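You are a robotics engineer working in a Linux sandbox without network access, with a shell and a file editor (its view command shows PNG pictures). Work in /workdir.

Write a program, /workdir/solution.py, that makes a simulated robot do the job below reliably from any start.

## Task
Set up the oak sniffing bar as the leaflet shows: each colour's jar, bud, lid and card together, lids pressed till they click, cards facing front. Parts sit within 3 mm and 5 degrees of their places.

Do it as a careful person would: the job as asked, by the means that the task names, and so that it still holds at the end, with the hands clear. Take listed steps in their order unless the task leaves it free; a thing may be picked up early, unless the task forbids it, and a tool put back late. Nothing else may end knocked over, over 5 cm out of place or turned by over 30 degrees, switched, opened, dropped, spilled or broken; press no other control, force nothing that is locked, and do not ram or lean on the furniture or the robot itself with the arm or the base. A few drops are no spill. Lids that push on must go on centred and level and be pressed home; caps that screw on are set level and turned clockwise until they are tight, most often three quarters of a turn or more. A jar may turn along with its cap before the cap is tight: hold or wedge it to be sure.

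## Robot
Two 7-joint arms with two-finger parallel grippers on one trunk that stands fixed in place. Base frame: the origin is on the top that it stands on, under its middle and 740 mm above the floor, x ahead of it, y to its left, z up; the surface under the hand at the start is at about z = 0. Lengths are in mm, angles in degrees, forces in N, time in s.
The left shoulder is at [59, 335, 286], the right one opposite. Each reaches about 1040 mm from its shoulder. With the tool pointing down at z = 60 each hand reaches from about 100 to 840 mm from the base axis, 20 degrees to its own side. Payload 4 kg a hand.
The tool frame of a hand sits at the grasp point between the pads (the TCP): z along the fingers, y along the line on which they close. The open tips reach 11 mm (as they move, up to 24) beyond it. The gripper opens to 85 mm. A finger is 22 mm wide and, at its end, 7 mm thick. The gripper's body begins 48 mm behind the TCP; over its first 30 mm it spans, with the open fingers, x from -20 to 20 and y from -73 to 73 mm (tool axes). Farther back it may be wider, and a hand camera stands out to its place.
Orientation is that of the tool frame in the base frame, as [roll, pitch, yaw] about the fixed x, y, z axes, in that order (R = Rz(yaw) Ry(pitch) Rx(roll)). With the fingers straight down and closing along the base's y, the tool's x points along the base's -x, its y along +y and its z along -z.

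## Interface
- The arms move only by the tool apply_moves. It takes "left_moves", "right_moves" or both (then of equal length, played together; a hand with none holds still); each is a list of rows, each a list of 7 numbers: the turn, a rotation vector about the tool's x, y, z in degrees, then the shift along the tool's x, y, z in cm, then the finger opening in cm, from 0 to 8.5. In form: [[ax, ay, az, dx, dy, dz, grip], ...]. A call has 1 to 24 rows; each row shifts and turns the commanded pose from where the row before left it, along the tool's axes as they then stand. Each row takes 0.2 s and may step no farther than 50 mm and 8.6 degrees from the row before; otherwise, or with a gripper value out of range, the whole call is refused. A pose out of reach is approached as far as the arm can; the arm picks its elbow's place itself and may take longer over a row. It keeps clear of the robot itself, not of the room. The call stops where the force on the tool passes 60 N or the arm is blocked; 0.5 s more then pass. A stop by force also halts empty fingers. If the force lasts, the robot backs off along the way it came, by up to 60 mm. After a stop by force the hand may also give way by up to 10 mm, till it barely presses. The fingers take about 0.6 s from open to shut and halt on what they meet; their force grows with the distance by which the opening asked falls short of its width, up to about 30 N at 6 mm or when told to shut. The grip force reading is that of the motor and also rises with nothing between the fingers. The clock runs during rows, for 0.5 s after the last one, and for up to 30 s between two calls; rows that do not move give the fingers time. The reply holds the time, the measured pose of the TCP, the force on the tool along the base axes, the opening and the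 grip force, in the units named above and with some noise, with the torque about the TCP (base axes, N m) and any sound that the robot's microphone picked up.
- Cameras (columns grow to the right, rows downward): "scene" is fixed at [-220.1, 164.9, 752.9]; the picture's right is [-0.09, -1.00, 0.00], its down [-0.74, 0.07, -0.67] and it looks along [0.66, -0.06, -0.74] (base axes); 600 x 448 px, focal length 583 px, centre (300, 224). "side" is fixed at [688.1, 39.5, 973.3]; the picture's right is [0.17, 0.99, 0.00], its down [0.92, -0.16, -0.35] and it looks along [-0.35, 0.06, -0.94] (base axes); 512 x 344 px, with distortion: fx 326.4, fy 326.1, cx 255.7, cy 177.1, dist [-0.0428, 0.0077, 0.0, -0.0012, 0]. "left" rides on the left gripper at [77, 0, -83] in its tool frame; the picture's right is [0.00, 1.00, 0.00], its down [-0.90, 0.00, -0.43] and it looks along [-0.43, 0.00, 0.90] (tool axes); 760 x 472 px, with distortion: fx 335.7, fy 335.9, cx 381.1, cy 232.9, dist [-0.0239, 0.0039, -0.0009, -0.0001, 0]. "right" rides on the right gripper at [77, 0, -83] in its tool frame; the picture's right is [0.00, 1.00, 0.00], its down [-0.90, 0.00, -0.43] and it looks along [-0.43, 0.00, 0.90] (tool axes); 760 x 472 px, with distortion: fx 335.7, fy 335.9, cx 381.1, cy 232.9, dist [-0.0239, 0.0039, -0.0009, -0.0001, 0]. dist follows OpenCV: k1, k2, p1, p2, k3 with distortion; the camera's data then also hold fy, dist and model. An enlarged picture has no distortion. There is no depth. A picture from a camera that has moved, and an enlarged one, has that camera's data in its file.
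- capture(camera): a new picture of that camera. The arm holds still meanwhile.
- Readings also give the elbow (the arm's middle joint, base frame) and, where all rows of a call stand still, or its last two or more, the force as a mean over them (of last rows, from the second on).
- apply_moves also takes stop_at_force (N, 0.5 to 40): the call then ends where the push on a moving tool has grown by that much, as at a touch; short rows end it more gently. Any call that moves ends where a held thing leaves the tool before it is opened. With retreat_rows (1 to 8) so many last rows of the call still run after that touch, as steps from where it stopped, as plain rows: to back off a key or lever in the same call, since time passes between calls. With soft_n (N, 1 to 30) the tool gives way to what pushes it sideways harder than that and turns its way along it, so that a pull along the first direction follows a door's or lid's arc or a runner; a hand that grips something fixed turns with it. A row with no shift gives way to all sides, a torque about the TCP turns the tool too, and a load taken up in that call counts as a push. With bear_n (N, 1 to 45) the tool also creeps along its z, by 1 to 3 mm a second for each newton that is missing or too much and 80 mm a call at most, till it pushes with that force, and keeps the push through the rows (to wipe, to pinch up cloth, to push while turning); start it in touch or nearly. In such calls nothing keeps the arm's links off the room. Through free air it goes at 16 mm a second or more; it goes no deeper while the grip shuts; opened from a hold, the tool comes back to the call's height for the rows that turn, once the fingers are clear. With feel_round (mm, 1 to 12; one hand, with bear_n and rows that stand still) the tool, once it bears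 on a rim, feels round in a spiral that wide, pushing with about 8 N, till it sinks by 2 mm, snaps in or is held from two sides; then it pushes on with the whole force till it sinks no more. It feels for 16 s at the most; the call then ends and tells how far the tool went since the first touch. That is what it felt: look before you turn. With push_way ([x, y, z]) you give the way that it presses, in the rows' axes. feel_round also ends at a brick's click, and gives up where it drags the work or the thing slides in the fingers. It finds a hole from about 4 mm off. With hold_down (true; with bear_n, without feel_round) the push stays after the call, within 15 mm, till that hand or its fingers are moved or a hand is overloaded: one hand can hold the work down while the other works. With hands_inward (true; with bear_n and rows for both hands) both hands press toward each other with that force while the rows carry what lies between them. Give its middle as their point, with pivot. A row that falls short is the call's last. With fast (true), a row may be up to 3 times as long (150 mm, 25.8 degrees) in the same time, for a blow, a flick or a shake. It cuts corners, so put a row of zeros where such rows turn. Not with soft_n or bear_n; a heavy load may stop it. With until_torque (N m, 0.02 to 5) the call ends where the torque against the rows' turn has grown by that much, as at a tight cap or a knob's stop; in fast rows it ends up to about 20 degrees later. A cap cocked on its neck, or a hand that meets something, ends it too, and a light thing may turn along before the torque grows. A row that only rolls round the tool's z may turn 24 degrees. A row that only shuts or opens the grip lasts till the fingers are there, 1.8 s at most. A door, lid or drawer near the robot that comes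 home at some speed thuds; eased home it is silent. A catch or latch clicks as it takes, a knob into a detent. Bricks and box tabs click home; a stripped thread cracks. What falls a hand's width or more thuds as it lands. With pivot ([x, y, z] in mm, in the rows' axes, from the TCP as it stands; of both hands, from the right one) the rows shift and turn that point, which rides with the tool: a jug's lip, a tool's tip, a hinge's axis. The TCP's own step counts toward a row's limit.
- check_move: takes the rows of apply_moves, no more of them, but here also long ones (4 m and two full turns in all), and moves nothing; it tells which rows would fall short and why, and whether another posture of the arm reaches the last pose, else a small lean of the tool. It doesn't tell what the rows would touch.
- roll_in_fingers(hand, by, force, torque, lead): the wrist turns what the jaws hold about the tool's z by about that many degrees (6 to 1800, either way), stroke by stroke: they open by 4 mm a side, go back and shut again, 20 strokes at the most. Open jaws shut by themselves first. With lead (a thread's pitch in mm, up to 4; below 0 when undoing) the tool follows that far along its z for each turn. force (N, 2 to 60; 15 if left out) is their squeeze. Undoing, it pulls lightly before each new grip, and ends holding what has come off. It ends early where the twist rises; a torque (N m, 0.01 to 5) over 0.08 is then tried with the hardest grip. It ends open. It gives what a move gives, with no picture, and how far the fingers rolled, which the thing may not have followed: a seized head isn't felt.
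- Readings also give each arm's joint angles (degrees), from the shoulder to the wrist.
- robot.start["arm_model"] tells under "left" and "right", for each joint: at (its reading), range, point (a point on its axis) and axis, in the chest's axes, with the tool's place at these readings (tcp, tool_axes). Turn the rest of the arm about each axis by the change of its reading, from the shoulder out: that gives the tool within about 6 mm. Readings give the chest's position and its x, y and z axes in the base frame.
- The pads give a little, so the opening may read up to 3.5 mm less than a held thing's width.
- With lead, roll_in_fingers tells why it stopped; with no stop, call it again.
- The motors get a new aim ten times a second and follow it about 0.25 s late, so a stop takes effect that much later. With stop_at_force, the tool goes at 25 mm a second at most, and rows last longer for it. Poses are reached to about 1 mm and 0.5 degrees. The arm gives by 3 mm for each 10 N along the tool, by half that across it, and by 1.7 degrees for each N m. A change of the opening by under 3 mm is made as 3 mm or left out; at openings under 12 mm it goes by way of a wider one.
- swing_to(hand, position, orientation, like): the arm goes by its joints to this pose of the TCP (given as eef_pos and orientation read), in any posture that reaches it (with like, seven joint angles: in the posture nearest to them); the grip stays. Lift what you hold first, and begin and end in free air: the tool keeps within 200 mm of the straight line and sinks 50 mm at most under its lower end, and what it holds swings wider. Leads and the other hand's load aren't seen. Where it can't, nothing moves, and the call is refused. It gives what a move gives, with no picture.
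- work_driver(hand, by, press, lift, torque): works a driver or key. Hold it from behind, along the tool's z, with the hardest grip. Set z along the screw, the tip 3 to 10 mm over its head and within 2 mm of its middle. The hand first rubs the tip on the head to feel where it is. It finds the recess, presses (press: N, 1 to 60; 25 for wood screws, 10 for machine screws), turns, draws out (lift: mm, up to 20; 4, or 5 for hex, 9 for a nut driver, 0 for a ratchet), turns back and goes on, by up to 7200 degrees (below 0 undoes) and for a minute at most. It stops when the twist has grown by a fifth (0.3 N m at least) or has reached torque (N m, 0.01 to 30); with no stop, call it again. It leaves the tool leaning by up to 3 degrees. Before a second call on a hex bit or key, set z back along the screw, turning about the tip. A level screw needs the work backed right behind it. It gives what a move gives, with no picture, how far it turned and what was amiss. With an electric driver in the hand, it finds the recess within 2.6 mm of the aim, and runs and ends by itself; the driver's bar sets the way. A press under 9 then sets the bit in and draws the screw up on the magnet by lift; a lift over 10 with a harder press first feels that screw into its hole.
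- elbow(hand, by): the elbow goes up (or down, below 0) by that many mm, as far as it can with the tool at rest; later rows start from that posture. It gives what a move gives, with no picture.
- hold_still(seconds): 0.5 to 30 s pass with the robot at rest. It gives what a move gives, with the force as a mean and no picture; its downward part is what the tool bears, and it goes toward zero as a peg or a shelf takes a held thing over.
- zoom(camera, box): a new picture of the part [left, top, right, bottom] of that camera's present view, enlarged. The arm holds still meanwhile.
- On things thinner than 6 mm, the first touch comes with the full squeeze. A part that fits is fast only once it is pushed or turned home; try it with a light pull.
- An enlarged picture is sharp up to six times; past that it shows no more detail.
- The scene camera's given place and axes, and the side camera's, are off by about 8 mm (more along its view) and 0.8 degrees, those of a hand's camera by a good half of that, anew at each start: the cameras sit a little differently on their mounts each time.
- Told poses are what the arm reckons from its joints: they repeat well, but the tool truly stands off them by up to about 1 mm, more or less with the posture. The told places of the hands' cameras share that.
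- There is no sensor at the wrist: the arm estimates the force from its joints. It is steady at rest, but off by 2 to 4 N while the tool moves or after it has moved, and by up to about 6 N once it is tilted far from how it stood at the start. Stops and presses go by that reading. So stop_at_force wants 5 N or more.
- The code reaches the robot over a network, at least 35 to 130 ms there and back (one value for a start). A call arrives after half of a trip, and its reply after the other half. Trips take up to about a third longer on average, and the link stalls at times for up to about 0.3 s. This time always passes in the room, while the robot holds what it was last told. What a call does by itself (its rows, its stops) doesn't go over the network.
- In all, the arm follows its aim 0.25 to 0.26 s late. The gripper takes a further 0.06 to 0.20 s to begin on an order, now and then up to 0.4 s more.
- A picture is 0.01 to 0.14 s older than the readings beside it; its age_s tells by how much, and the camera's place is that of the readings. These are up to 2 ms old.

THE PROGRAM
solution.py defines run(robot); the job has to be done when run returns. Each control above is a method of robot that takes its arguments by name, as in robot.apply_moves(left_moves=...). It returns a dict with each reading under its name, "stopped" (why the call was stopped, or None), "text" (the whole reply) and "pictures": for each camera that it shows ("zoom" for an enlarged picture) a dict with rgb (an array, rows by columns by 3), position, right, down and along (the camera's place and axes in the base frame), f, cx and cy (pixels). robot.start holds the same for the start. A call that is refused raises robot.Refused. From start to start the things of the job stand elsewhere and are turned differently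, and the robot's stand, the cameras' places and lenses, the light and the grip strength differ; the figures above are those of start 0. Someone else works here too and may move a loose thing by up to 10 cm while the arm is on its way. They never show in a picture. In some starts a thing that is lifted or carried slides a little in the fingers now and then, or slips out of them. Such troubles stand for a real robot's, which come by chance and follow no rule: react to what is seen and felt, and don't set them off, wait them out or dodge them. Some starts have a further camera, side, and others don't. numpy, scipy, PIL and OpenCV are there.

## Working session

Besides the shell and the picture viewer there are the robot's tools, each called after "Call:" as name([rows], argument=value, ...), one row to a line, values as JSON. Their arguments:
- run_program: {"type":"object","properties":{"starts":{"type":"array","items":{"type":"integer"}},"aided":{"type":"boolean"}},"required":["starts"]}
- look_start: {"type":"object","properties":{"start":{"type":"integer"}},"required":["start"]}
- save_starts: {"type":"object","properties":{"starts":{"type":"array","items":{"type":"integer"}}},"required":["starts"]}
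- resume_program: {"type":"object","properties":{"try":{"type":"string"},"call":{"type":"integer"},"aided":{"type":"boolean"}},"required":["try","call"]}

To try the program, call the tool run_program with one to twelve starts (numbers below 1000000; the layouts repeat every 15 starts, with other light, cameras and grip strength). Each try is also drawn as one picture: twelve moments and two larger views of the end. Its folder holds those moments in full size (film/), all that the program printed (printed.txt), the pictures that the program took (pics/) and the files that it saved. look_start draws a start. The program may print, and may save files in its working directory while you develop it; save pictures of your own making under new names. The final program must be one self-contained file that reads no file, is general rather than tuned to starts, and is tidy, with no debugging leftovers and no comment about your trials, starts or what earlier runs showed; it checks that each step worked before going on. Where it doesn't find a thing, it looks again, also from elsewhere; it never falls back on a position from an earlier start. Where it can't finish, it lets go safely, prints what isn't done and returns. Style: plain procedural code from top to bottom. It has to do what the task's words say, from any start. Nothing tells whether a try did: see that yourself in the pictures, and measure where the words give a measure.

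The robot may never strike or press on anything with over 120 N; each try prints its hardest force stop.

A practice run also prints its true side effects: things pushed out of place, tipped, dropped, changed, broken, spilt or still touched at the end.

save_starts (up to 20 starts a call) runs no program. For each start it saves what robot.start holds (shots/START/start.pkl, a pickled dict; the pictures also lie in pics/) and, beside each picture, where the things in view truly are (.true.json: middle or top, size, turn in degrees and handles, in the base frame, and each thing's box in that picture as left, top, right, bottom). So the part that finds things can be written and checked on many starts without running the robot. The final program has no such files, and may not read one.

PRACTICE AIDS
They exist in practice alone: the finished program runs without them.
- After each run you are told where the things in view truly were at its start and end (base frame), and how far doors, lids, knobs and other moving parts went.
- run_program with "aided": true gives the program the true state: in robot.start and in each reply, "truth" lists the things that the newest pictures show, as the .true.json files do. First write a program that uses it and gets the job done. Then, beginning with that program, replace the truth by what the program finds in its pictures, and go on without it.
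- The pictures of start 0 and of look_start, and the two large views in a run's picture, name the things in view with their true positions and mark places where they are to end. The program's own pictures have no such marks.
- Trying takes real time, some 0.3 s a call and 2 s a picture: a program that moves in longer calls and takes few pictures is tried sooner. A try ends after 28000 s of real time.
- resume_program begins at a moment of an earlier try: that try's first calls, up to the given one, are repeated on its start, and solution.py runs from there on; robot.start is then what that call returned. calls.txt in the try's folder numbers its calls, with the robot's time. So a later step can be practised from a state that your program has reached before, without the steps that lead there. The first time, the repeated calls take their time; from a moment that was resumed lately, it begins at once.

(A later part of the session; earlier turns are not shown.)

```bash
cd /workdir && ls dev && wc -l dev/p[1-4]*.py && cat dev/x2.py && grep -E '^1(4[5-9]|5[0-9]) ' runs/065_start43/trace.txt | cut -c1-220
```

```text
base0.py
c1.py
cam.py
consts.txt
e1.py
e2.py
e3.py
e4.py
e5.py
e6.py
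e7.py
e8.py
e9.py
geo1.pkl
geo1.py
go.py
hook.py
lay.py
m1.png
m2.png
mk.sh
mont.py
off.py
old
old2
p1_head.py
p2_move.py
p3a_view.py
p3b_find.py
p3c_fit.py
p3d_look.py
p4_steps.py
restore.py
spy.py
stub.py
sub.py
t1.py
t2.py
t3.py
t4.py
t5.py
t6.py
t7.pkl
t7.py
x1.py
x2.py
x3.py
x4.py
x5.py
  131 dev/p1_head.py
  250 dev/p2_move.py
   49 dev/p3a_view.py
   96 dev/p3b_find.py
  119 dev/p3c_fit.py
  198 dev/p3d_look.py
  319 dev/p4_steps.py
 1162 total

def rolled(A,roll,h,gap):
    return compose(compose(A,pose(0,0,0,0,0,roll)),pose(0,0,h+finger_reach(gap)))
def run(robot):
    S.robot,S.readings,S.clicks=robot,robot.start,0
    S.opening={'right':31,'left':85}; S.load=dict.fromkeys(SIDE); S.places={}; S.done=set(); S.active=h='right'; S.mount=dict.fromkeys(SIDE,pose())
    def T():
        for t in robot.capture(camera=h)['truth']:
            if t['name']=='green bud': return pose(*t['centre'],t['yaw']),t['tilt']
    H=hand_pose(h); out={}
    t2,a2=T(); home=pose(450,-240,0,H[3])
    for i in range(30):
        beta,step=[(10,3.2),(10,15),(18,3.2),(18,15),(5,15)][i%5]
        yaw=t2[3]+180*round(wrap(H[3]-t2[3])/180)
        goal=compose(pose(*t2[:2],t2[2]-5,yaw),pose(0,0,finger_reach(21)))
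        set_opening(h,31); settle(h,raised(goal,24),across=.4); g=feel_ground(h,goal); G=hand_pose(h)
        shift(h,raised(G,4.5),4); set_opening(h,28,24.8,27.2,24,27.2,23.2,26.4,22.4,25.6)
        A=pose(*G[:2],g+9.5,G[3])
        shift(h,rolled(A,15,3,19),4); settle(h,rolled(A,30,2.7,19),(0,0,-26),across=.4,up=.4)
        fs=[]
        for a in np.arange(20,17.2,-.125):
            set_opening(h,a+3.2,a); f=reading(h,'finger_force'); fs.append('%d'%round(f*10))
            if f>1.5: break
        lift(h,25); t1,a1=T()
        head='a%.1f [%s]'%(a,' '.join(fs[-3:]))
        if t1[2]<t2[2]+15: out.setdefault((beta,step),[]).append(head+' MISS'); t2=t1; continue
        A=raised(home,11+11.5+16.5*np.sin(np.radians(beta)))
        shift(h,rolled(raised(A,25),beta,2.7,19)); settle(h,rolled(A,beta,2.7,19),(0,0,-26),across=.4,up=.5); t1,a1=T(); f2=reading(h,'finger_force')
        N=compose(hand_pose(h),pose(0,0,-2.7-finger_reach(19))); F=pose(*N[:3],N[3])
        set_opening(h,a+step); lift(h,15); t2,a2=T(); d=to_local(F,t2[:3]); d1=to_local(F,t1[:3])
        out.setdefault((beta,step),[]).append(head+' f%.1f in%.0f,%.0f,%.0f t%d -> %.0f,%.0f y%d t%d'%(f2,*d1,a1,d[0]-d1[0],d[1],wrap(2*(t2[3]-N[3]))/2,a2))
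    for k,v in out.items(): print(k,'\n  '+'\n  '.join(v))
    save_log()
145 follow<approach<reach_for<fetch r [ 369.9 -364.8  120.9 -132.8   -0.1   -0.3] gap 31.3/0.2 ask 31.0 F[-1.8, 1.2, -1.0] q[-52, 33, -63, 124, 42, 47, 8]   
146 look<reach_for<fetch<fetch r [ 369.9 -364.8  120.9 -132.8   -0.1   -0.3] gap 31.3/0.2 ask 31.0 F[-1.8, 1.2, -1.0] q[-52, 33, -63, 124, 42, 47, 8]   
147 shift<settle<reach_for<fetch r [ 369.6 -365.5   62.5 -129.6    0.    -0.1] gap 31.3/0.0 ask 31.0 F[-0.5, 0.5, 0.4] q[-44, 39, -53, 128, 54, 39, 0]   
148 look<reach_for<fetch<fetch r [ 369.6 -365.5   62.5 -129.6    0.    -0.1] gap 31.3/0.0 ask 31.0 F[-0.5, 0.5, 0.4] q[-44, 39, -53, 128, 54, 39, 0]   
149 shift<settle<reach_for<fetch r [ 370.9 -366.2   62.6 -129.1    0.     0. ] gap 31.3/0.0 ask 31.0 F[-0.8, -0.1, 0.0] q[-44, 39, -53, 128, 54, 39, 1]   
150 shift<settle<reach_for<fetch r [ 369.1 -366.6   63.3 -129.1    0.     0. ] gap 31.3/0.1 ask 31.0 F[-0.9, 0.5, -0.9] q[-45, 39, -54, 129, 54, 39, 1]   
151 shift<settle<reach_for<fetch r [ 369.2 -366.6   63.3 -129.1    0.     0. ] gap 31.3/0.0 ask 31.0 F[-0.9, 0.5, -0.8] q[-45, 39, -54, 129, 54, 39, 1]   
152 shift<settle<reach_for<fetch r [ 370.7 -366.    62.2 -129.1    0.    -0.1] gap 31.3/0.1 ask 31.0 F[-2.2, 1.8, -0.5] q[-44, 39, -53, 128, 54, 39, 1]   
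153 shift<settle<reach_for<fetch r [ 368.9 -366.4   63.9 -129.1    0.1    0.5] gap 31.3/0.0 ask 31.0 F[-1.9, 2.1, 0.3] q[-44, 39, -53, 129, 55, 38, 0]   
154 shift<lower<lower<feel_ground r [ 368.8 -366.    27.6 -129.1    0.1    0.3] gap 31.3/0.2 ask 31.0 F[-2.4, -0.6, 3.0] q[-40, 43, -47, 131, 65, 34, -7] stopped in row 14 (right hand): the force on the tool change  
155 shift<pinch<pinch<fetch r [ 369.5 -366.4   31.9 -129.1    0.1    0.5] gap 31.3/0.1 ask 31.0 F[-1.0, 0.1, 0.7] q[-40, 42, -48, 130, 64, 34, -6]   
156 set_opening<pinch<pinch<fetch r [ 369.5 -366.5   31.6 -129.1    0.1    0.5] gap 25.8/0.0 ask 26.0 F[-1.0, 0.1, 0.7] q[-40, 43, -47, 130, 64, 34, -6]   
157 shift<settle<pinch<pinch r [ 368.9 -365.8   45.8 -129.1    0.     0. ] gap 25.8/0.2 ask 26.0 F[-0.9, 2.1, -0.4] q[-42, 41, -51, 129, 59, 36, -2]   
158 shift<settle<pinch<pinch r [ 368.7 -365.7   44.9 -129.1    0.1    0.4] gap 25.8/0.0 ask 26.0 F[-1.1, 2.6, 0.7] q[-42, 41, -50, 130, 60, 36, -3]   
159 set_opening<pinch<pinch<fetch r [ 368.7 -365.7   44.8 -129.1    0.1    0.4] gap 13.9/0.0 ask 14.0 F[-1.0, 2.6, 0.6] q[-42, 41, -50, 130, 60, 36, -3]   
```

```bash
cd /workdir && cat dev/p1_head.py dev/p2_move.py dev/hook.py dev/spy.py
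```

```text
"""Sets up the oak sniffing bar in the leaflet's order: jars, buds, lids, cards.

Lengths are in mm and angles in degrees. A pose is [x, y, z, yaw, pitch, roll] in the base frame.
A thing's pose is that of the middle of its underside; its front faces its own -y.
A hand's pose is that of its TCP, with z up along the wrist, y along the closing line and the camera towards -x.
"""
from contextlib import suppress
from types import SimpleNamespace

import cv2
import numpy as np
from scipy.optimize import least_squares
from scipy.spatial.transform import Rotation

COLOURS = ("green", "orange", "purple")
SIDE = {"left": 1, "right": -1}
HAND_TO_TOOL = np.diag([-1.0, 1.0, -1.0])
SHOULDER_X, SHOULDER_Y, WRIST_LENGTH = 60, 330, 309

BAR_TOP, STATION_PITCH, JAR_RIM, TRAY_FLOOR, TRAY_RIM, CARD_IN_HOLDER = 26, 96, 67, 4, 8, 5
SEATS = {"jar": (-8, 15), "bud": (-8, 35), "lid": (-8, 61), "card": (42, 15)}
ROUND = ("jar", "lid")
WIDTH = {"jar": 50, "bud": 12, "lid": 56, "card": 3}
HEIGHT = {"jar": 52, "bud": 19, "lid": 16, "card": 115}
TIP_HEIGHT = {"jar": 25, "bud": 3, "lid": 3, "card": 88}
OPEN = {"jar": 68, "bud": 31, "lid": 72, "card": 22}
ENTRY = {"jar": 11, "bud": 32, "lid": 6, "card": 11}

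# Grips on a bud: height of the fingertips and opening. Only the narrow one fits deep into a jar.
BY_SHOULDERS, BY_SIDES = (16.8, 12), (7.5, 21.8)

# Solids: pose of the middle, half sizes, and the radius by which the outline is rounded outwards.
SHAPES = {
    "jar": [((0, 0, 26, 0, 0, 0), (0, 0, 26), 25)],
    "bud": [((0, 0, 10, 0, 0, 0), (6, 0, 10), 11)],
    "lid": [((0, 0, 8, 0, 0, 0), (0, 0, 8), 28)],
    "card": [((0, 0, 58, 0, 0, 0), (35, 3, 58), 0)],
    "bar": [((0, 0, 13, 0, 0, 0), (150, 62, 14), 0)],
    "holder": [((0, 0, 13, 0, 0, 0), (46, 50, 13), 0)],
    "leaflet": [((0, -29, 133, 0, 0, -27), (210, 4, 149), 8), ((0, 67, 133, 0, 0, 12.5), (210, 4, 136), 8),
                ((0, 20, 50, 0, 0, 0), (210, 70, 50), 0)],
    "robot": [((0, 0, 30, 0, 0, 0), (0, 0, 30), 50), ((-20, 0, 80, 0, 0, 0), (90, 28, 32), 0),
              ((-70, 0, 405, 0, -15, 0), (0, 0, 320), 24),
              ((60, 330, 170, 0, 0, 0), (0, 0, 170), 52), ((60, -330, 170, 0, 0, 0), (0, 0, 170), 52)],
}

# Tints: range of hue, range of saturation, least brightness, and the mix of red, green and blue that marks an edge.
TINTS = {
    "green": ((67, 143), (0.25, 2), 0.12, (-1, 1.3, -0.3)),
    "orange": ((-9, 26), (0.45, 2), 0.12, (1, -1, 0)),
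    "purple": ((240, 296), (0.25, 2), 0.12, (0.2, -1.2, 1)),
    "oak": ((25, 41), (0.42, 2), 0.12, (1, 0, -1)),
    "amber": ((12, 40), (0.6, 2), 0.12, (1, 0, -1)),
    "white": ((-9, 369), (-1, 0.42), 0.25, (0, 0, 1)),
}

# The search for a thing: the grid and the turns on which it begins, and the score that counts as a find.
SEARCH = {"bar": (9, range(0, 360, 6), 0.6), "leaflet": (12, range(0, 360, 6), 0.6),
          "holder": (8, range(0, 180, 12), 0.5), "jar": (5, range(1), 0.68), "lid": (4, range(1), 0.8),
          "bud": (3, range(0, 180, 20), 0.84), "card": (4, range(0, 360, 6), 0.75)}

# Poses of the left hand from which to look over the table; the right hand mirrors them.
LOOKOUTS = [(260, 170, 430, 170), (450, 170, 430, 0)]
MORE_LOOKOUTS = [(430, 330, 430, 90), (600, 120, 430, -110), (330, 60, 430, -80)]

# How many points of its edges must agree with a picture for a thing to count as measured.
AGREEING = {"bar": 55, "jar": 24, "lid": 40, "card": 65}

S = SimpleNamespace()


class Trouble(Exception):
    """A step did not work out."""


# ---------------------------------------------------------------- geometry

def pose(*values):
    return np.array(list(values) + [0] * (6 - len(values)), float)


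def axes(p):
    return Rotation.from_euler("ZYX", p[3:], degrees=True).as_matrix()


def pose_of(position, rotation):
    return np.r_[position, Rotation.from_matrix(rotation).as_euler("ZYX", degrees=True)]


def to_world(p, points):
    return np.asarray(points, float) @ axes(p).T + p[:3]


def to_local(p, points):
    return (np.asarray(points, float) - p[:3]) @ axes(p)


def compose(p, q):
    return pose_of(to_world(p, q[:3]), axes(p) @ axes(q))


def inverse(p):
    return pose_of(to_local(p, [0, 0, 0]), axes(p).T)


def raised(p, height):
    return p + pose(0, 0, height)


def wrap(angle):
    return (angle + 180) % 360 - 180


def lattice(xs, ys, zs):
    return np.stack(np.meshgrid(xs, ys, zs, indexing="ij"), -1).reshape(-1, 3).astype(float)


def circle(radius, z, count=24):
    a = np.arange(count) * 2 * np.pi / count
    return np.c_[radius * np.cos(a), radius * np.sin(a), np.full(count, z)]


def station(colour):
    return (COLOURS.index(colour) - 1) * STATION_PITCH


def seat(kind, colour):
    """Where a part belongs, by the bar's latest pose."""
    return compose(S.places["bar", None], pose(station(colour), *SEATS[kind]))


# ---------------------------------------------------------------- moving

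def command(name, **arguments):
    try:
        reply = getattr(S.robot, name)(**arguments)
    except S.robot.Refused as refusal:
        raise Trouble(f"{name} was refused: {refusal}")
    if "left_eef_pos" in reply:
        S.readings = reply
    S.clicks += "snap" in str(reply.get("heard"))
    return reply


def reading(hand, name):
    return S.readings[f"{hand}_{name}"]


def hand_pose(hand):
    tool = Rotation.from_euler("xyz", reading(hand, "orientation"), degrees=True).as_matrix()
    return pose_of(reading(hand, "eef_pos"), tool @ HAND_TO_TOOL)


def between(start, goals, step, turn):
    """Poses from start through the goals, no farther apart than step and turn."""
    poses = [start]
    for goal in goals:
        change = goal - poses[-1]
        count = int(max(np.linalg.norm(change[:3]) / step, np.abs(change[3:]).sum() / turn)) + 1
        poses += list(np.linspace(poses[-1], goal, count + 1)[1:])
    return poses


def rows_along(hand, goals, step, turn):
    poses = between(hand_pose(hand), goals, step, turn)
    rows = []
    for a, b in zip(poses, poses[1:]):
        tool = axes(a) @ HAND_TO_TOOL
        spin = Rotation.from_matrix(tool.T @ axes(b) @ HAND_TO_TOOL).as_rotvec(degrees=True)
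        rows.append(np.r_[spin, (b - a)[:3] @ tool / 10, S.opening[hand] / 10].tolist())
    return rows


def play(hand, rows, **options):
    for first in range(0, len(rows), 24):
        reply = command("apply_moves", **{hand + "_moves": rows[first:first + 24]}, **options)
        if reply["stopped"]:
            break
    return reply


def set_opening(hand, *openings):
    """Moves the fingers to each of the openings in turn."""
    S.opening[hand] = openings[-1]
    play(hand, [[0, 0, 0, 0, 0, 0, opening / 10] for opening in np.repeat(openings, 2).tolist()])


def shift(hand, goal, step=30, **options):
    """A straight move that turns the hand the short way round."""
    now = hand_pose(hand)
    goal = pose(*goal[:3], now[3] + wrap(goal[3] - now[3]), *goal[4:])
    return play(hand, rows_along(hand, [goal], step, 6), **options)


def lift(hand, height, step=20):
    goal = raised(hand_pose(hand), height)
    if shift(hand, goal, step)["stopped"] and (S.load[hand] or shift(hand, goal, step)["stopped"]):
        raise Trouble("the hand lost its load or was stopped on its way up")


def lower(hand, z, force, step=4):
    """Goes straight down to z or to a touch; tells how far above z the hand stays."""
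    now = hand_pose(hand)
    shift(hand, raised(now, z - now[2]), step, stop_at_force=force)
    return hand_pose(hand)[2] - z


def settle(hand, goal, point=(0, 0, 0), across=0.5, up=2):
    """Moves to a nearby pose until the given point of the hand is within so much of its place."""
    for _ in range(5):
        error = to_world(hand_pose(hand), point) - to_world(goal, point)
        if np.hypot(*error[:2]) < across and abs(error[2]) < up and abs(wrap(hand_pose(hand)[3] - goal[3])) < 0.5:
            return
        shift(hand, goal, 10)


# ---------------------------------------------------------------- keeping clear

def finger_reach(opening):
    """How far the fingertips reach below the TCP."""
    return np.sqrt(57 ** 2 - (opening / 2 - 6.3) ** 2) - 33


def hand_points(opening):
    """Points on the outside of the fingers, the gripper, its camera and the wrist."""
    tip, half = -finger_reach(opening), opening / 2
    outline = [(11, half, tip), (11, half + 7, tip), (11, half + 14, tip + 14), (14, half + 19, tip + 30),
               (18, half + 26, tip + 46), (20, 56 + opening / 5, 48), (20, 56 + opening / 5, 70)]
    parts = [lattice((-x, 0, x), (-y, y), [z]) for x, y, z in outline]
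    parts += [lattice((-20, 20), (-30, 0, 30), [50]), lattice((-102, -80, -58), (-25, 0, 25), (60, 90, 125)),
              lattice([68], (-30, 0, 30), (90, 120, 150))]
    return np.vstack(parts + [circle(50, z, 12) for z in range(80, 340, 32)])


def load_points(hand):
    """Points on what the hand holds, in the hand's frame."""
    if S.load[hand] is None:
        return np.zeros((0, 3))
    kind, grasp = S.load[hand]
    middle, half, radius = SHAPES[kind][0]
    core = lattice(*[np.unique([-h, 0, h]) for h in half]) + middle[:3]
    return to_world(grasp, (core[:, None] + circle(radius, 0, 8)).reshape(-1, 3))


def solids(ignore=()):
    things = {**S.places, **{part: seat(*part) for part in S.done}, ("robot", None): pose()}
    return [(compose(place, pose(*middle)), half, radius) for name, place in things.items() if name not in ignore
            for middle, half, radius in SHAPES[name[0]]]


def clearance(poses, points, obstacles):
    cloud = np.vstack([to_world(p, points) for p in poses])
    least = np.inf
    for middle, half, radius in obstacles:
        out = np.maximum(np.abs(to_local(middle, cloud)) - half, 0)
        least = min(least, np.hypot(np.maximum(np.hypot(out[:, 0], out[:, 1]) - radius, 0), out[:, 2]).min())
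    return least


def polar(hand, point):
    """Distance and bearing from the hand's shoulder."""
    x, y = point[0] - SHOULDER_X, point[1] - SIDE[hand] * SHOULDER_Y
    return np.array([np.hypot(x, y), np.degrees(np.arctan2(y, x))])


def wrist_polar(hand, p):
    return polar(hand, to_world(p, (0, 0, WRIST_LENGTH)))


def unwrapped(hand, goal):
    """The goal with its yaw on the turn that keeps the arm's last joint in range, and that joint's angle there."""
    now = hand_pose(hand)
    swing = wrist_polar(hand, goal)[1] - wrist_polar(hand, now)[1]
    neutral = now[3] + swing + SIDE[hand] * reading(hand, "joint angles")[6]
    twist = wrap(goal[3] - neutral)
    return pose(*goal[:3], neutral + twist, *goal[4:]), abs(twist)


def route(hand, goal, below=0):
    """Poses that lead up, round the shoulder and down to the goal, or None. The arm must also reach below it."""
    now, goal = hand_pose(hand), unwrapped(hand, goal)[0]
    points = np.vstack([hand_points(S.opening[hand]), load_points(hand)])
    lowest = 88 - min((points @ axes(p)[2]).min() for p in (now, goal))
    sweep = np.linspace(now, goal, 7)
    distance, bearing = np.linspace(polar(hand, now), polar(hand, goal), 7).T
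    arc = sweep.copy()
    arc[:, 0] = SHOULDER_X + distance * np.cos(np.radians(bearing))
    arc[:, 1] = SIDE[hand] * SHOULDER_Y + distance * np.sin(np.radians(bearing))
    obstacles, tries = solids(), 0
    margin = min(18, clearance([raised(p, max(lowest - p[2], 0)) for p in (now, goal)], points, obstacles) - 1)
    for floor in lowest + np.array([0, 25, 50, 90, 140, 210]):
        for way in (sweep.copy(), arc.copy()):
            way[:, 2] = np.maximum(way[:, 2], floor)
            if clearance(between(way[0], way[1:], 15, 10), points, obstacles) < max(margin, 4):
                continue
            rows = rows_along(hand, [*way, goal, raised(goal, -below)], 400, 90)
            if "short" not in command("check_move", **{hand + "_moves": rows})["text"]:
                return [*way, goal]
            tries += 1
            if tries == 4:
                return None
    return None


def follow(hand, way):
    reply = play(hand, rows_along(hand, way + way[-1:], 40, 8))
    if reply["stopped"]:
        raise Trouble(reply["stopped"])
    now = hand_pose(hand)
    if np.linalg.norm(now[:3] - way[-1][:3]) > 12 or abs(wrap(now[3] - way[-1][3])) > 4:
        raise Trouble("the arm fell short of its goal")


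def travel(hand, goal):
    """Takes the hand to the goal if there is a clear way; tells whether it did."""
    use(hand)
    way = route(hand, goal)
    if way:
        follow(hand, way)
    return bool(way)


def unwind(hand):
    """Raises an arm and brings it into its elbow-up posture in front of its shoulder."""
    lift(hand, 430 - hand_pose(hand)[2], 40)
    command("swing_to", hand=hand, position=[400, SIDE[hand] * SHOULDER_Y, 430], orientation=[180, 0, 0],
            like=[0, 10, 0, 70, 0, 100, 0])


def park(hand):
    goal = pose(230, SIDE[hand] * 590, 450, 180 + SIDE[hand] * 57)
    way = route(hand, goal)
    if not way:
        unwind(hand)
        way = route(hand, goal)
    if way:
        follow(hand, way)


def use(hand):
    """One arm works at a time; the other waits at its side."""
    if S.active != hand:
        park(S.active)
        S.active = hand


def usable_hands():
    """The hands that may go to work, the active one first."""
    return [S.active] if S.load[S.active] else sorted(SIDE, key=lambda hand: hand != S.active)


def choices(options, opening, above, ignore, hands):
    """Pairs of a hand and one of the poses, the roomiest and easiest first."""
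    points, obstacles, ranked = hand_points(opening), solids(ignore), []
    for option in options:
        room = clearance([raised(option, z) for z in np.linspace(0, above, 6)], points, obstacles)
        for hand in hands:
            if room > 3 and 248 < wrist_polar(hand, option)[0] < 700:
                strain = max(unwrapped(hand, option)[1] - 100, 0) / 8 + abs(option[4]) / 2
                ranked.append((strain + 60 / min(room, 20) + 6 * (hand != S.active), hand, option))
    return [entry[1:] for entry in sorted(ranked, key=lambda entry: entry[0])]


def approach(options, opening, above, ignore, hands=None):
    """Takes a hand to so much above the best of the poses that it can reach; tells the hand and that pose."""
    hands = hands or usable_hands()
    for count in (8, 24, 90):
        best = choices(options, opening, above, ignore, hands)[:count]
        for hand, option in sorted(best, key=lambda choice: choice[0] != best[0][0]):
            use(hand)
            if S.load[hand] is None:
                S.opening[hand] = opening
            way = route(hand, raised(option, above), above)
            if way:
                follow(hand, way)
                return hand, option
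        if best:
            unwind(S.active)
    raise Trouble("no hand finds a clear way there")




import pickle, time, inspect
np.set_printoptions(suppress=True,precision=2,linewidth=200)
LOG=[]; CALLS=[]; TRUE={}; COUNT={}
_command=command
def command(name,**a):
    r=_command(name,**a); COUNT[name]=COUNT.get(name,0)+1; COUNT['n']=COUNT.get('n',0)+1
    for t in r.get('truth') or []: TRUE[t['name']]=t
    if name in('capture','zoom'):
        p=dict(r['pictures'][a['camera'] if name=='capture' else 'zoom']); h=a['camera']
        p.update(cam=h,tag=getattr(S,'tag',''),zoom=name=='zoom',truth=dict(TRUE),n=COUNT['n'],mount=getattr(S,'mount',{}).get(h),places=dict(S.places),done=set(S.done))
        if h in SIDE: p.update(hand=hand_pose(h),gap=reading(h,'finger_gap'),load=S.load[h])
        p['jpg']=cv2.imencode('.jpg',p.pop('rgb'),[cv2.IMWRITE_JPEG_QUALITY,97,cv2.IMWRITE_JPEG_SAMPLING_FACTOR,cv2.IMWRITE_JPEG_SAMPLING_FACTOR_444])[1]
        LOG.append(p)
    h=getattr(S,'active','right'); R=S.readings
    CALLS.append('%d %s %s %s gap %.1f/%.1f ask %.1f F%s q%s %s %s %s'%(COUNT['n'],'<'.join(f.function for f in inspect.stack(0)[2:6]),h[0],hand_pose(h).round(1),reading(h,'finger_gap'),reading(h,'finger_force'),S.opening[h],reading(h,'ft_force'),[int(q) for q in reading(h,'joint angles')],(r.get('stopped') or '')[:60],r.get('heard') or '',r['text'][:150].replace('\n',' ') if name=='check_move' else ''))
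    if name=='check_move': S.why=r['text']
    elif r.get('stopped') and ('stop_at_force' not in a or 'left the' in r['stopped']) and (any(S.load.values()) or 'left the' not in r['stopped']): print('  !! stopped',COUNT['n'],r['stopped'][:70])
    if r.get('heard') not in(None,'snap'): print('  heard',COUNT['n'],r['heard'])
    return r
NAMES={'jar':'%s sniffing jar','bud':'%s bud','lid':'%s lens lid','card':'%s name card','bar':'oak jar bar','holder':'card holder','leaflet':'leaflet'}
def true_pose(kind,colour=None,T=None):
    n=NAMES[kind]; t=(T or TRUE).get(n%colour if colour else n)
    return None if t is None else pose(*t['centre'][:2],t['foot_top_z'][0],t['yaw'])
def save_log(): pickle.dump(LOG,open('log.pkl','wb')); open('trace.txt','w').write('\n'.join(CALLS))


import inspect
OUT=[]
def say(*a): OUT.append(' '.join(str(x) for x in a))
def note(*a): print('TROUBLE',COUNT['n'],*a); say('TROUBLE',COUNT['n'],*a)
def tr(k,c): return TRUE.get(NAMES[k]%c if c else NAMES[k])
def off(k,c):
    t=tr(k,c)
    if not t or true_pose('bar') is None: return None
    s=compose(true_pose('bar'),pose(station(c),*SEATS[k])); d=to_local(s,t['centre'])-[0,0,HEIGHT[k]/2]
    return d,wrap(2*(t['yaw']-s[3]))/2,t['tilt']
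def fmt(o): return '?' if o is None else '%.0f,%.0f,%.0f y%d t%d'%(*o[0],o[1],o[2])
LAST={}
def watch():
    for n,t in TRUE.items():
        o=LAST.get(n)
        if o and (np.linalg.norm(np.subtract(o['centre'],t['centre']))>3.5 or abs(wrap(o['yaw']-t['yaw']))>6) and n!=getattr(S,'cur','') and ('name card' not in n or np.linalg.norm(np.subtract(o['centre'],t['centre']))>11):
            print('  MOVED',COUNT['n'],n,'by %.0f'%np.linalg.norm(np.subtract(o['centre'],t['centre'])),'z%d t%d'%(t['centre'][2],t['tilt']))
        LAST[n]=t
_look=look
def look(hand):
    S.tag=inspect.stack()[1].function; v=_look(hand); watch(); return v
_survey=survey
def survey():
    _survey()
    for (k,c),p in S.places.items():
        t=true_pose(k,c)
        if t is not None and (np.linalg.norm((p-t)[:2])>9 or k in('bar','card') and abs(wrap(p[3]-t[3]))>5): say('  survey',k,c,(p-t)[:4].round(0))
    say('survey pictures',COUNT['capture'])
_unwind=unwind
def unwind(hand):
    if inspect.stack()[1].function!='survey': print('  unwind',COUNT['n'],inspect.stack()[2].function,hand)
    _unwind(hand)
_pinch=pinch
def pinch(hand,g):
    try: _pinch(hand,g)
    finally: S.info='g%.1f a%.1f f%.1f p%d'%(g,S.opening[hand],reading(hand,'finger_force'),hand_pose(hand)[4])
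_tbg=try_bud_grip
def try_bud_grip(hand):
    try: _tbg(hand)
    finally: S.info+=' f%.1f'%reading(hand,'finger_force'); say('grip',COUNT['n'],S.info)
_fetch=fetch
def fetch(k,c):
    S.info=''; S.cur=''; h=_fetch(k,c); S.cur=NAMES[k]%c; say('fetched',k,c,h,COUNT['n']); return h
_lower=lower
def lower(hand,z,force,step=4):
    r=_lower(hand,z,force,step)
    if inspect.stack()[1].function.startswith('insert'):
        say('entry',COUNT['n'],S.load[hand][0],round(r,1))
        if S.load[hand][0]=='bud': S.info+=' f%.1f'%reading(hand,'finger_force')
        if r>=(4 if S.load[hand][0]=='bud' else 4+ENTRY[S.load[hand][0]]/2): print('  blocked',COUNT['n'],S.load[hand][0],round(r,1))
    return r
_sits=sits
def sits(v,k,c):
    r=None
    try:
        r=_sits(v,k,c); return r
    finally:
        o=off(k,c)
        if not r or o and abs(o[0]).max()>2.3: print(k,c[0],fmt(o),COUNT['n'],'' if r else 'REDO')
_holds_bud=holds_bud
def holds_bud(v,c):
    r=_holds_bud(v,c); o=off('bud',c); far=o and np.abs(o[0]).max()>25
    if r or not far or inspect.stack()[1].function=='set_up': print('bud',c[0],fmt(o),S.info,'' if r else 'NOT SEEN')
    return r
_su=top_offset
CARDS=[]
def top_offset(v,c):
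    r=_su(v,c); o=off('card',c)
    say('card',c,COUNT['n'],'%.1f'%r,fmt(o))
    CARDS.append(c[0]+'%.0f '%r if abs(r)<4.6 else c[0])
    if o and abs(r)<4.6 and o[2]>2: print('  CARD?',OUT[-1])
    return r
_run=run
def run(robot):
    for t in robot.start.get('truth',[]): TRUE[t['name']]=t
    try: _run(robot)
    finally:
        save_log(); open('said.txt','w').write('\n'.join(OUT)); print(''.join(CARDS)); print(COUNT['n'],S.readings['clock'])
```

```bash
cd /workdir && cat dev/p4_steps.py
```

```text
# ---------------------------------------------------------------- taking a part

def tips_below(opening, pitch):
    """How far the lowest corner of the fingertips lies below the TCP."""
    return finger_reach(opening) * np.cos(np.radians(pitch)) + 11 * abs(np.sin(np.radians(pitch)))


def grasps(kind, place):
    """Hand poses that hold a thing standing at this place."""
    turns = range(0, 360, 15) if kind in ROUND else (0, 180)
    tips = [pose(0, 0, max(TIP_HEIGHT[kind], 2.5 + 11 * abs(np.sin(np.radians(pitch)))), turn, pitch)
            for pitch in (0, 10, 20, 30, -10) for turn in turns]
    return [compose(compose(place, tip), pose(0, 0, finger_reach(WIDTH[kind]))) for tip in tips]


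def holds(hand, kind):
    """Whether the fingers bear on a part; a bud is held too lightly for that to be felt on the way."""
    return kind == "bud" or abs(reading(hand, "finger_gap") - WIDTH[kind]) < 3 and reading(hand, "finger_force") > 0.3


def check_hold(hand):
    if not holds(hand, S.load[hand][0]):
        raise Trouble("it has slipped out of the fingers")


def reach_for(kind, colour):
    """Brings an open hand right over a part, and follows it if it was moved; tells the hand and its pose for the grip."""
    part = kind, colour
    ignore = [(kind, other) for other in COLOURS] if kind == "card" else [part]
    for _ in range(5):
        place = S.places[part]
        hands = [hand for hand in usable_hands() if polar(hand, seat(*part))[0] > 255]
        hand, goal = approach(grasps(kind, place), OPEN[kind], 90, ignore, hands)
        grasp = compose(inverse(goal), place)
        for _ in range(2):
            S.places[part] = spot(look(hand), kind, colour)
            if np.linalg.norm((S.places[part] - place)[:3]) > 12 or abs(wrap(S.places[part][3] - place[3])) > 20:
                break
            goal = compose(S.places[part], inverse(grasp))
            settle(hand, raised(goal, HEIGHT[kind] - TIP_HEIGHT[kind] + 16))
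        else:
            return hand, goal
    raise Trouble("it does not stay in its place")


def feel_ground(hand, goal):
    """Lowers the open fingers on both sides of a bud until they touch; tells the height of what it lies on."""
    lower(hand, goal[2] - 14, 6, 3)
    ground = hand_pose(hand)[2] - tips_below(S.opening[hand], goal[4])
    return ground + TRAY_FLOOR - TRAY_RIM if abs(ground - TRAY_RIM) < 2 else ground


def pinch(hand, ground):
    """Lines a bud up without squeezing it, then grips it a little tighter each time until it is just felt."""
    goal, (height, width) = hand_pose(hand), S.bud_grip
    shift(hand, raised(goal, 4.5), 4)
    set_opening(hand, 28, 24.8, 27.2, 24, 27.2, 23.2, 26.4, 22.4, 26)
    lean = abs(goal[4]) / (12 if S.bud_grip == BY_SHOULDERS else 6)
    goal[2] = ground + height - lean + tips_below(width, goal[4])
    settle(hand, goal, across=1, up=0.3)
    for opening in np.arange(width + 2, width - 2, -0.125):
        set_opening(hand, opening + 3.2, opening)
        if reading(hand, "finger_force") > 1.15:
            break


def try_bud_grip(hand):
    """Holds a bud just above the ground for a while; if it slips, buds are taken by their sides from then on."""
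    shift(hand, raised(hand_pose(hand), 5), 3)
    command("hold_still", seconds=3)
    if reading(hand, "finger_force") < 0.45:
        S.bud_grip = BY_SIDES
        raise Trouble("it slips out of the fingers")


def fetch(kind, colour):
    """Picks a part up; tells with which hand."""
    hand, goal = reach_for(kind, colour)
    place = S.places[kind, colour]
    if kind == "bud":
        ground = feel_ground(hand, goal)
        if ground > place[2] + 7:
            raise Trouble("the fingers met something")
        if abs(ground - place[2]) > 2:
            place[2] = ground
            lift(hand, 30)
            hand, goal = reach_for(kind, colour)
            place, ground = S.places[kind, colour], feel_ground(hand, goal)
        place[2] = ground
        pinch(hand, ground)
    else:
        if lower(hand, goal[2], 8) > 3:
            raise Trouble("the fingers met something")
        set_opening(hand, 0)
        if not holds(hand, kind):
            raise Trouble("the grip missed")
    S.origin = hand_pose(hand)
    S.first_grasp = compose(inverse(S.origin), place)
    if kind == "bud":
        S.first_grasp[[1, 3]] = 0, 180 * round(S.first_grasp[3] / 180)
        try_bud_grip(hand)
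    S.load[hand] = kind, S.first_grasp
    del S.places[kind, colour]
    lift(hand, 40)
    check_hold(hand)
    return hand


# ---------------------------------------------------------------- setting a part in

def aim(hand, kind, colour, height):
    """Brings the held part to so much above its seat, by pictures that show both; tells the hand's pose at the seat."""
    for _ in range(5):
        check_hold(hand)
        view = look(hand)
        refit_bar(view)
        if kind != "bud":
            refit_load(view, colour)
        now, target = compose(hand_pose(hand), S.load[hand][1]), seat(kind, colour)
        if kind in ROUND:
            target[3] = now[3]
        elif kind == "bud":
            target[3] += 180 * round(wrap(now[3] - target[3]) / 180)
        goal = compose(target, inverse(S.load[hand][1]))
        error = raised(target, height) - now
        if np.hypot(*error[:2]) < 0.6 and abs(error[2]) < 3 and abs(wrap(error[3])) < 0.5:
            break
        settle(hand, raised(goal, height), S.load[hand][1][:3], 0.4)
    return goal


def carry(hand, kind, colour):
    turns = range(0, 360, 15) if kind in ROUND else (0, 180) if kind == "bud" else (0,)
    options = [compose(seat(kind, colour) + pose(0, 0, 0, turn), inverse(S.load[hand][1])) for turn in turns]
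    approach(options, WIDTH[kind], ENTRY[kind] + 45, [(other, colour) for other in SEATS], [hand])


def insert(hand, kind, colour):
    """Lowers the held part onto its seat, at last by feeling round for the way in; tells the hand's pose there."""
    for feel in (False, False, True, True, True):
        goal = aim(hand, kind, colour, ENTRY[kind] + 8)
        if lower(hand, goal[2] - 4, 8, 3) > 4 + ENTRY[kind] / 2 and feel:
            play(hand, [[0] * 7] * 2, bear_n=6, feel_round=3)
        check_hold(hand)
        if (left := hand_pose(hand)[2] - goal[2]) < ENTRY[kind] / 2:
            return raised(goal, left)
        lift(hand, 10)
    raise Trouble("it does not go in")


def insert_bud(hand, colour):
    """Lowers a bud to just above the jar's floor, or as far as the fingers fit in; tells the hand's pose there."""
    for _ in range(5):
        goal = raised(aim(hand, "bud", colour, ENTRY["bud"] + 8), 1.1)
        if S.bud_grip == BY_SIDES:
            goal[2] = JAR_RIM - 4.5 + tips_below(S.opening[hand], goal[4])
        if lower(hand, goal[2] + 2, 8, 3) < 4:
            return goal
        lift(hand, 10)
    raise Trouble("it does not go in")


def let_go_of_bud(hand, grip):
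    """The jar leaves the fingers little room to open, so they narrow again once they are off the bud."""
    settle(hand, grip, across=0.7, up=0.4)
    set_opening(hand, S.opening[hand] + 3.2)
    lift(hand, 3.5)
    set_opening(hand, S.opening[hand] - 3.2)


def let_go_of_card(hand, colour, grip, back):
    """Rests a card against the back of its slot with a slight lean, and eases the grip before it opens."""
    slot = seat("card", colour)
    leaning = compose(compose(slot, pose(0, back, 0, 0, 0, -1)), compose(inverse(slot), grip))
    shift(hand, raised(leaning, 3), 3)
    shift(hand, leaning, 1.5)
    set_opening(hand, 1.9)
    shift(hand, raised(leaning, -0.6), 1.5)
    set_opening(hand, 30)
    S.upright.clear()


def put(hand, kind, colour):
    carry(hand, kind, colour)
    grip = insert_bud(hand, colour) if kind == "bud" else insert(hand, kind, colour)
    S.load[hand], S.places[kind, colour] = None, seat(kind, colour)
    if kind == "card":
        let_go_of_card(hand, colour, grip, 0.4)
    elif kind == "bud":
        let_go_of_bud(hand, grip)
    else:
        set_opening(hand, OPEN[kind])
    lift(hand, 60)


def straighten(colour):
    """Looks at a card in its slot from the front, and stands it up anew for as long as it tips over."""
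    hand, grip = approach(grasps("card", seat("card", colour)), 30, 45, [("card", colour)])
    grasp = compose(inverse(grip), seat("card", colour))
    for back in (0.8, 0, 0.4) * 5:
        shift(hand, compose(compose(seat("card", colour), pose(0, -18, 40)), inverse(grasp)))
        view = look(hand)
        refit_bar(view)
        if abs(top_offset(view, colour)) < 4.6:
            return S.upright.add(colour)
        grip = compose(seat("card", colour), inverse(grasp))
        settle(hand, raised(grip, 35))
        if lower(hand, grip[2], 8) > 3:
            raise Trouble("the fingers met something")
        set_opening(hand, 0)
        if not holds(hand, "card"):
            S.done.remove(("card", colour))
            raise Trouble("it is not in its slot")
        let_go_of_card(hand, colour, raised(grip, hand_pose(hand)[2] - grip[2]), back)
        lift(hand, 40)
    raise Trouble("it does not stay upright")


def sits(view, kind, colour):
    """Tells whether a jar or a lid is in the middle of its seat."""
    place = measure(view, kind, colour, seat(kind, colour), 12)
    if place is None:
        raise Trouble("it is not seen in its seat")
    S.places[kind, colour] = place
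    return np.hypot(*to_local(seat(kind, colour), place[:3])[:2]) < 2.3


def press(colour):
    """Presses a lid down with both fingertips, harder each time, until it clicks."""
    options = [seat("lid", colour) + pose(0, 0, 16 + finger_reach(38), turn) for turn in range(0, 360, 15)]
    hand, goal = approach(options, 38, 30, [(other, colour) for other in SEATS])
    refit_bar(look(hand))
    goal[:2] = seat("lid", colour)[:2]
    settle(hand, raised(goal, 8))
    if 1 < lower(hand, goal[2] - 3, 6, 2) < 6.5:
        for force in (15, 25, 35, 45):
            if S.clicks == 0:
                play(hand, [[0, 0, 0, 0, 0, 0, 3.8]] * 5, bear_n=force)
    lift(hand, 50)
    if S.clicks == 0:
        raise Trouble("it does not click")


# ---------------------------------------------------------------- the job

def set_up(kind, colour):
    """Brings a part from where it is into its seat, and checks it there."""
    if (kind, colour) not in S.places:
        return find_again(kind, colour)
    hand = fetch(kind, colour)
    S.clicks = 0
    put(hand, kind, colour)
    view = look(hand)
    refit_bar(view)
    if kind == "bud" and not holds_bud(view, colour):
        raise Trouble("it is not seen in its jar")
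    if kind in ROUND and not sits(view, kind, colour):
        return
    if kind == "lid":
        press(colour)
    del S.places[kind, colour]
    S.done.add((kind, colour))
    if kind == "card":
        straighten(colour)


def free_hand():
    """Sets down what the hand still holds, if it can where it was taken from, opens the fingers and rises."""
    hand = S.active
    if S.load[hand] and holds(hand, S.load[hand][0]):
        kind = S.load[hand][0]
        with suppress(Trouble):
            approach([S.origin], WIDTH[kind], 40, [("holder", None), *[("card", colour) for colour in COLOURS]], [hand])
            settle(hand, raised(S.origin, 25))
        lower(hand, S.origin[2] + 2 * (kind == "bud"), 6, 3)
    if S.opening[hand] < OPEN["card"] or S.load[hand]:
        set_opening(hand, min(reading(hand, "finger_gap") + 18, 85))
    S.load[hand] = None
    lift(hand, 60)


def attempt(step, *arguments):
    """Takes a step; after a trouble it frees the hand. Tells whether the step went through."""
    try:
        step(*arguments)
        return True
    except Trouble as trouble:
        note(step.__name__, *arguments, trouble)
        S.trouble = str(trouble)
    try:
        free_hand()
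    except Trouble as trouble:
        note("free", trouble)
    return False


def due(kind, colour):
    """Whether a part is still to be set up and what it rests in or covers is there."""
    needs = {"bud": "jar", "lid": "bud"}
    return (kind, colour) not in S.done and (kind not in needs or (needs[kind], colour) in S.done)


def run(robot):
    S.robot, S.readings, S.active, S.clicks, S.trouble = robot, robot.start, "right", 0, None
    S.opening, S.load, S.mount = dict.fromkeys(SIDE, 85), dict.fromkeys(SIDE), dict.fromkeys(SIDE, pose())
    S.places, S.done, S.upright, S.bud_grip = {}, set(), set(), BY_SHOULDERS
    if attempt(survey) or attempt(survey):
        for kind in SEATS:
            for colour in np.repeat(COLOURS, 5).tolist() * 2:
                if due(kind, colour) and not attempt(set_up, kind, colour):
                    S.places.pop((kind, colour), None)
        for colour in COLOURS * 5:
            if ("card", colour) in S.done and colour not in S.upright:
                attempt(straighten, colour)
    attempt(park, S.active)
    for kind in SEATS:
        for colour in COLOURS:
            if (kind, colour) not in S.done or kind == "card" and colour not in S.upright:
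                print(f"Not done: the {colour} {kind} (last trouble: {S.trouble})")
```

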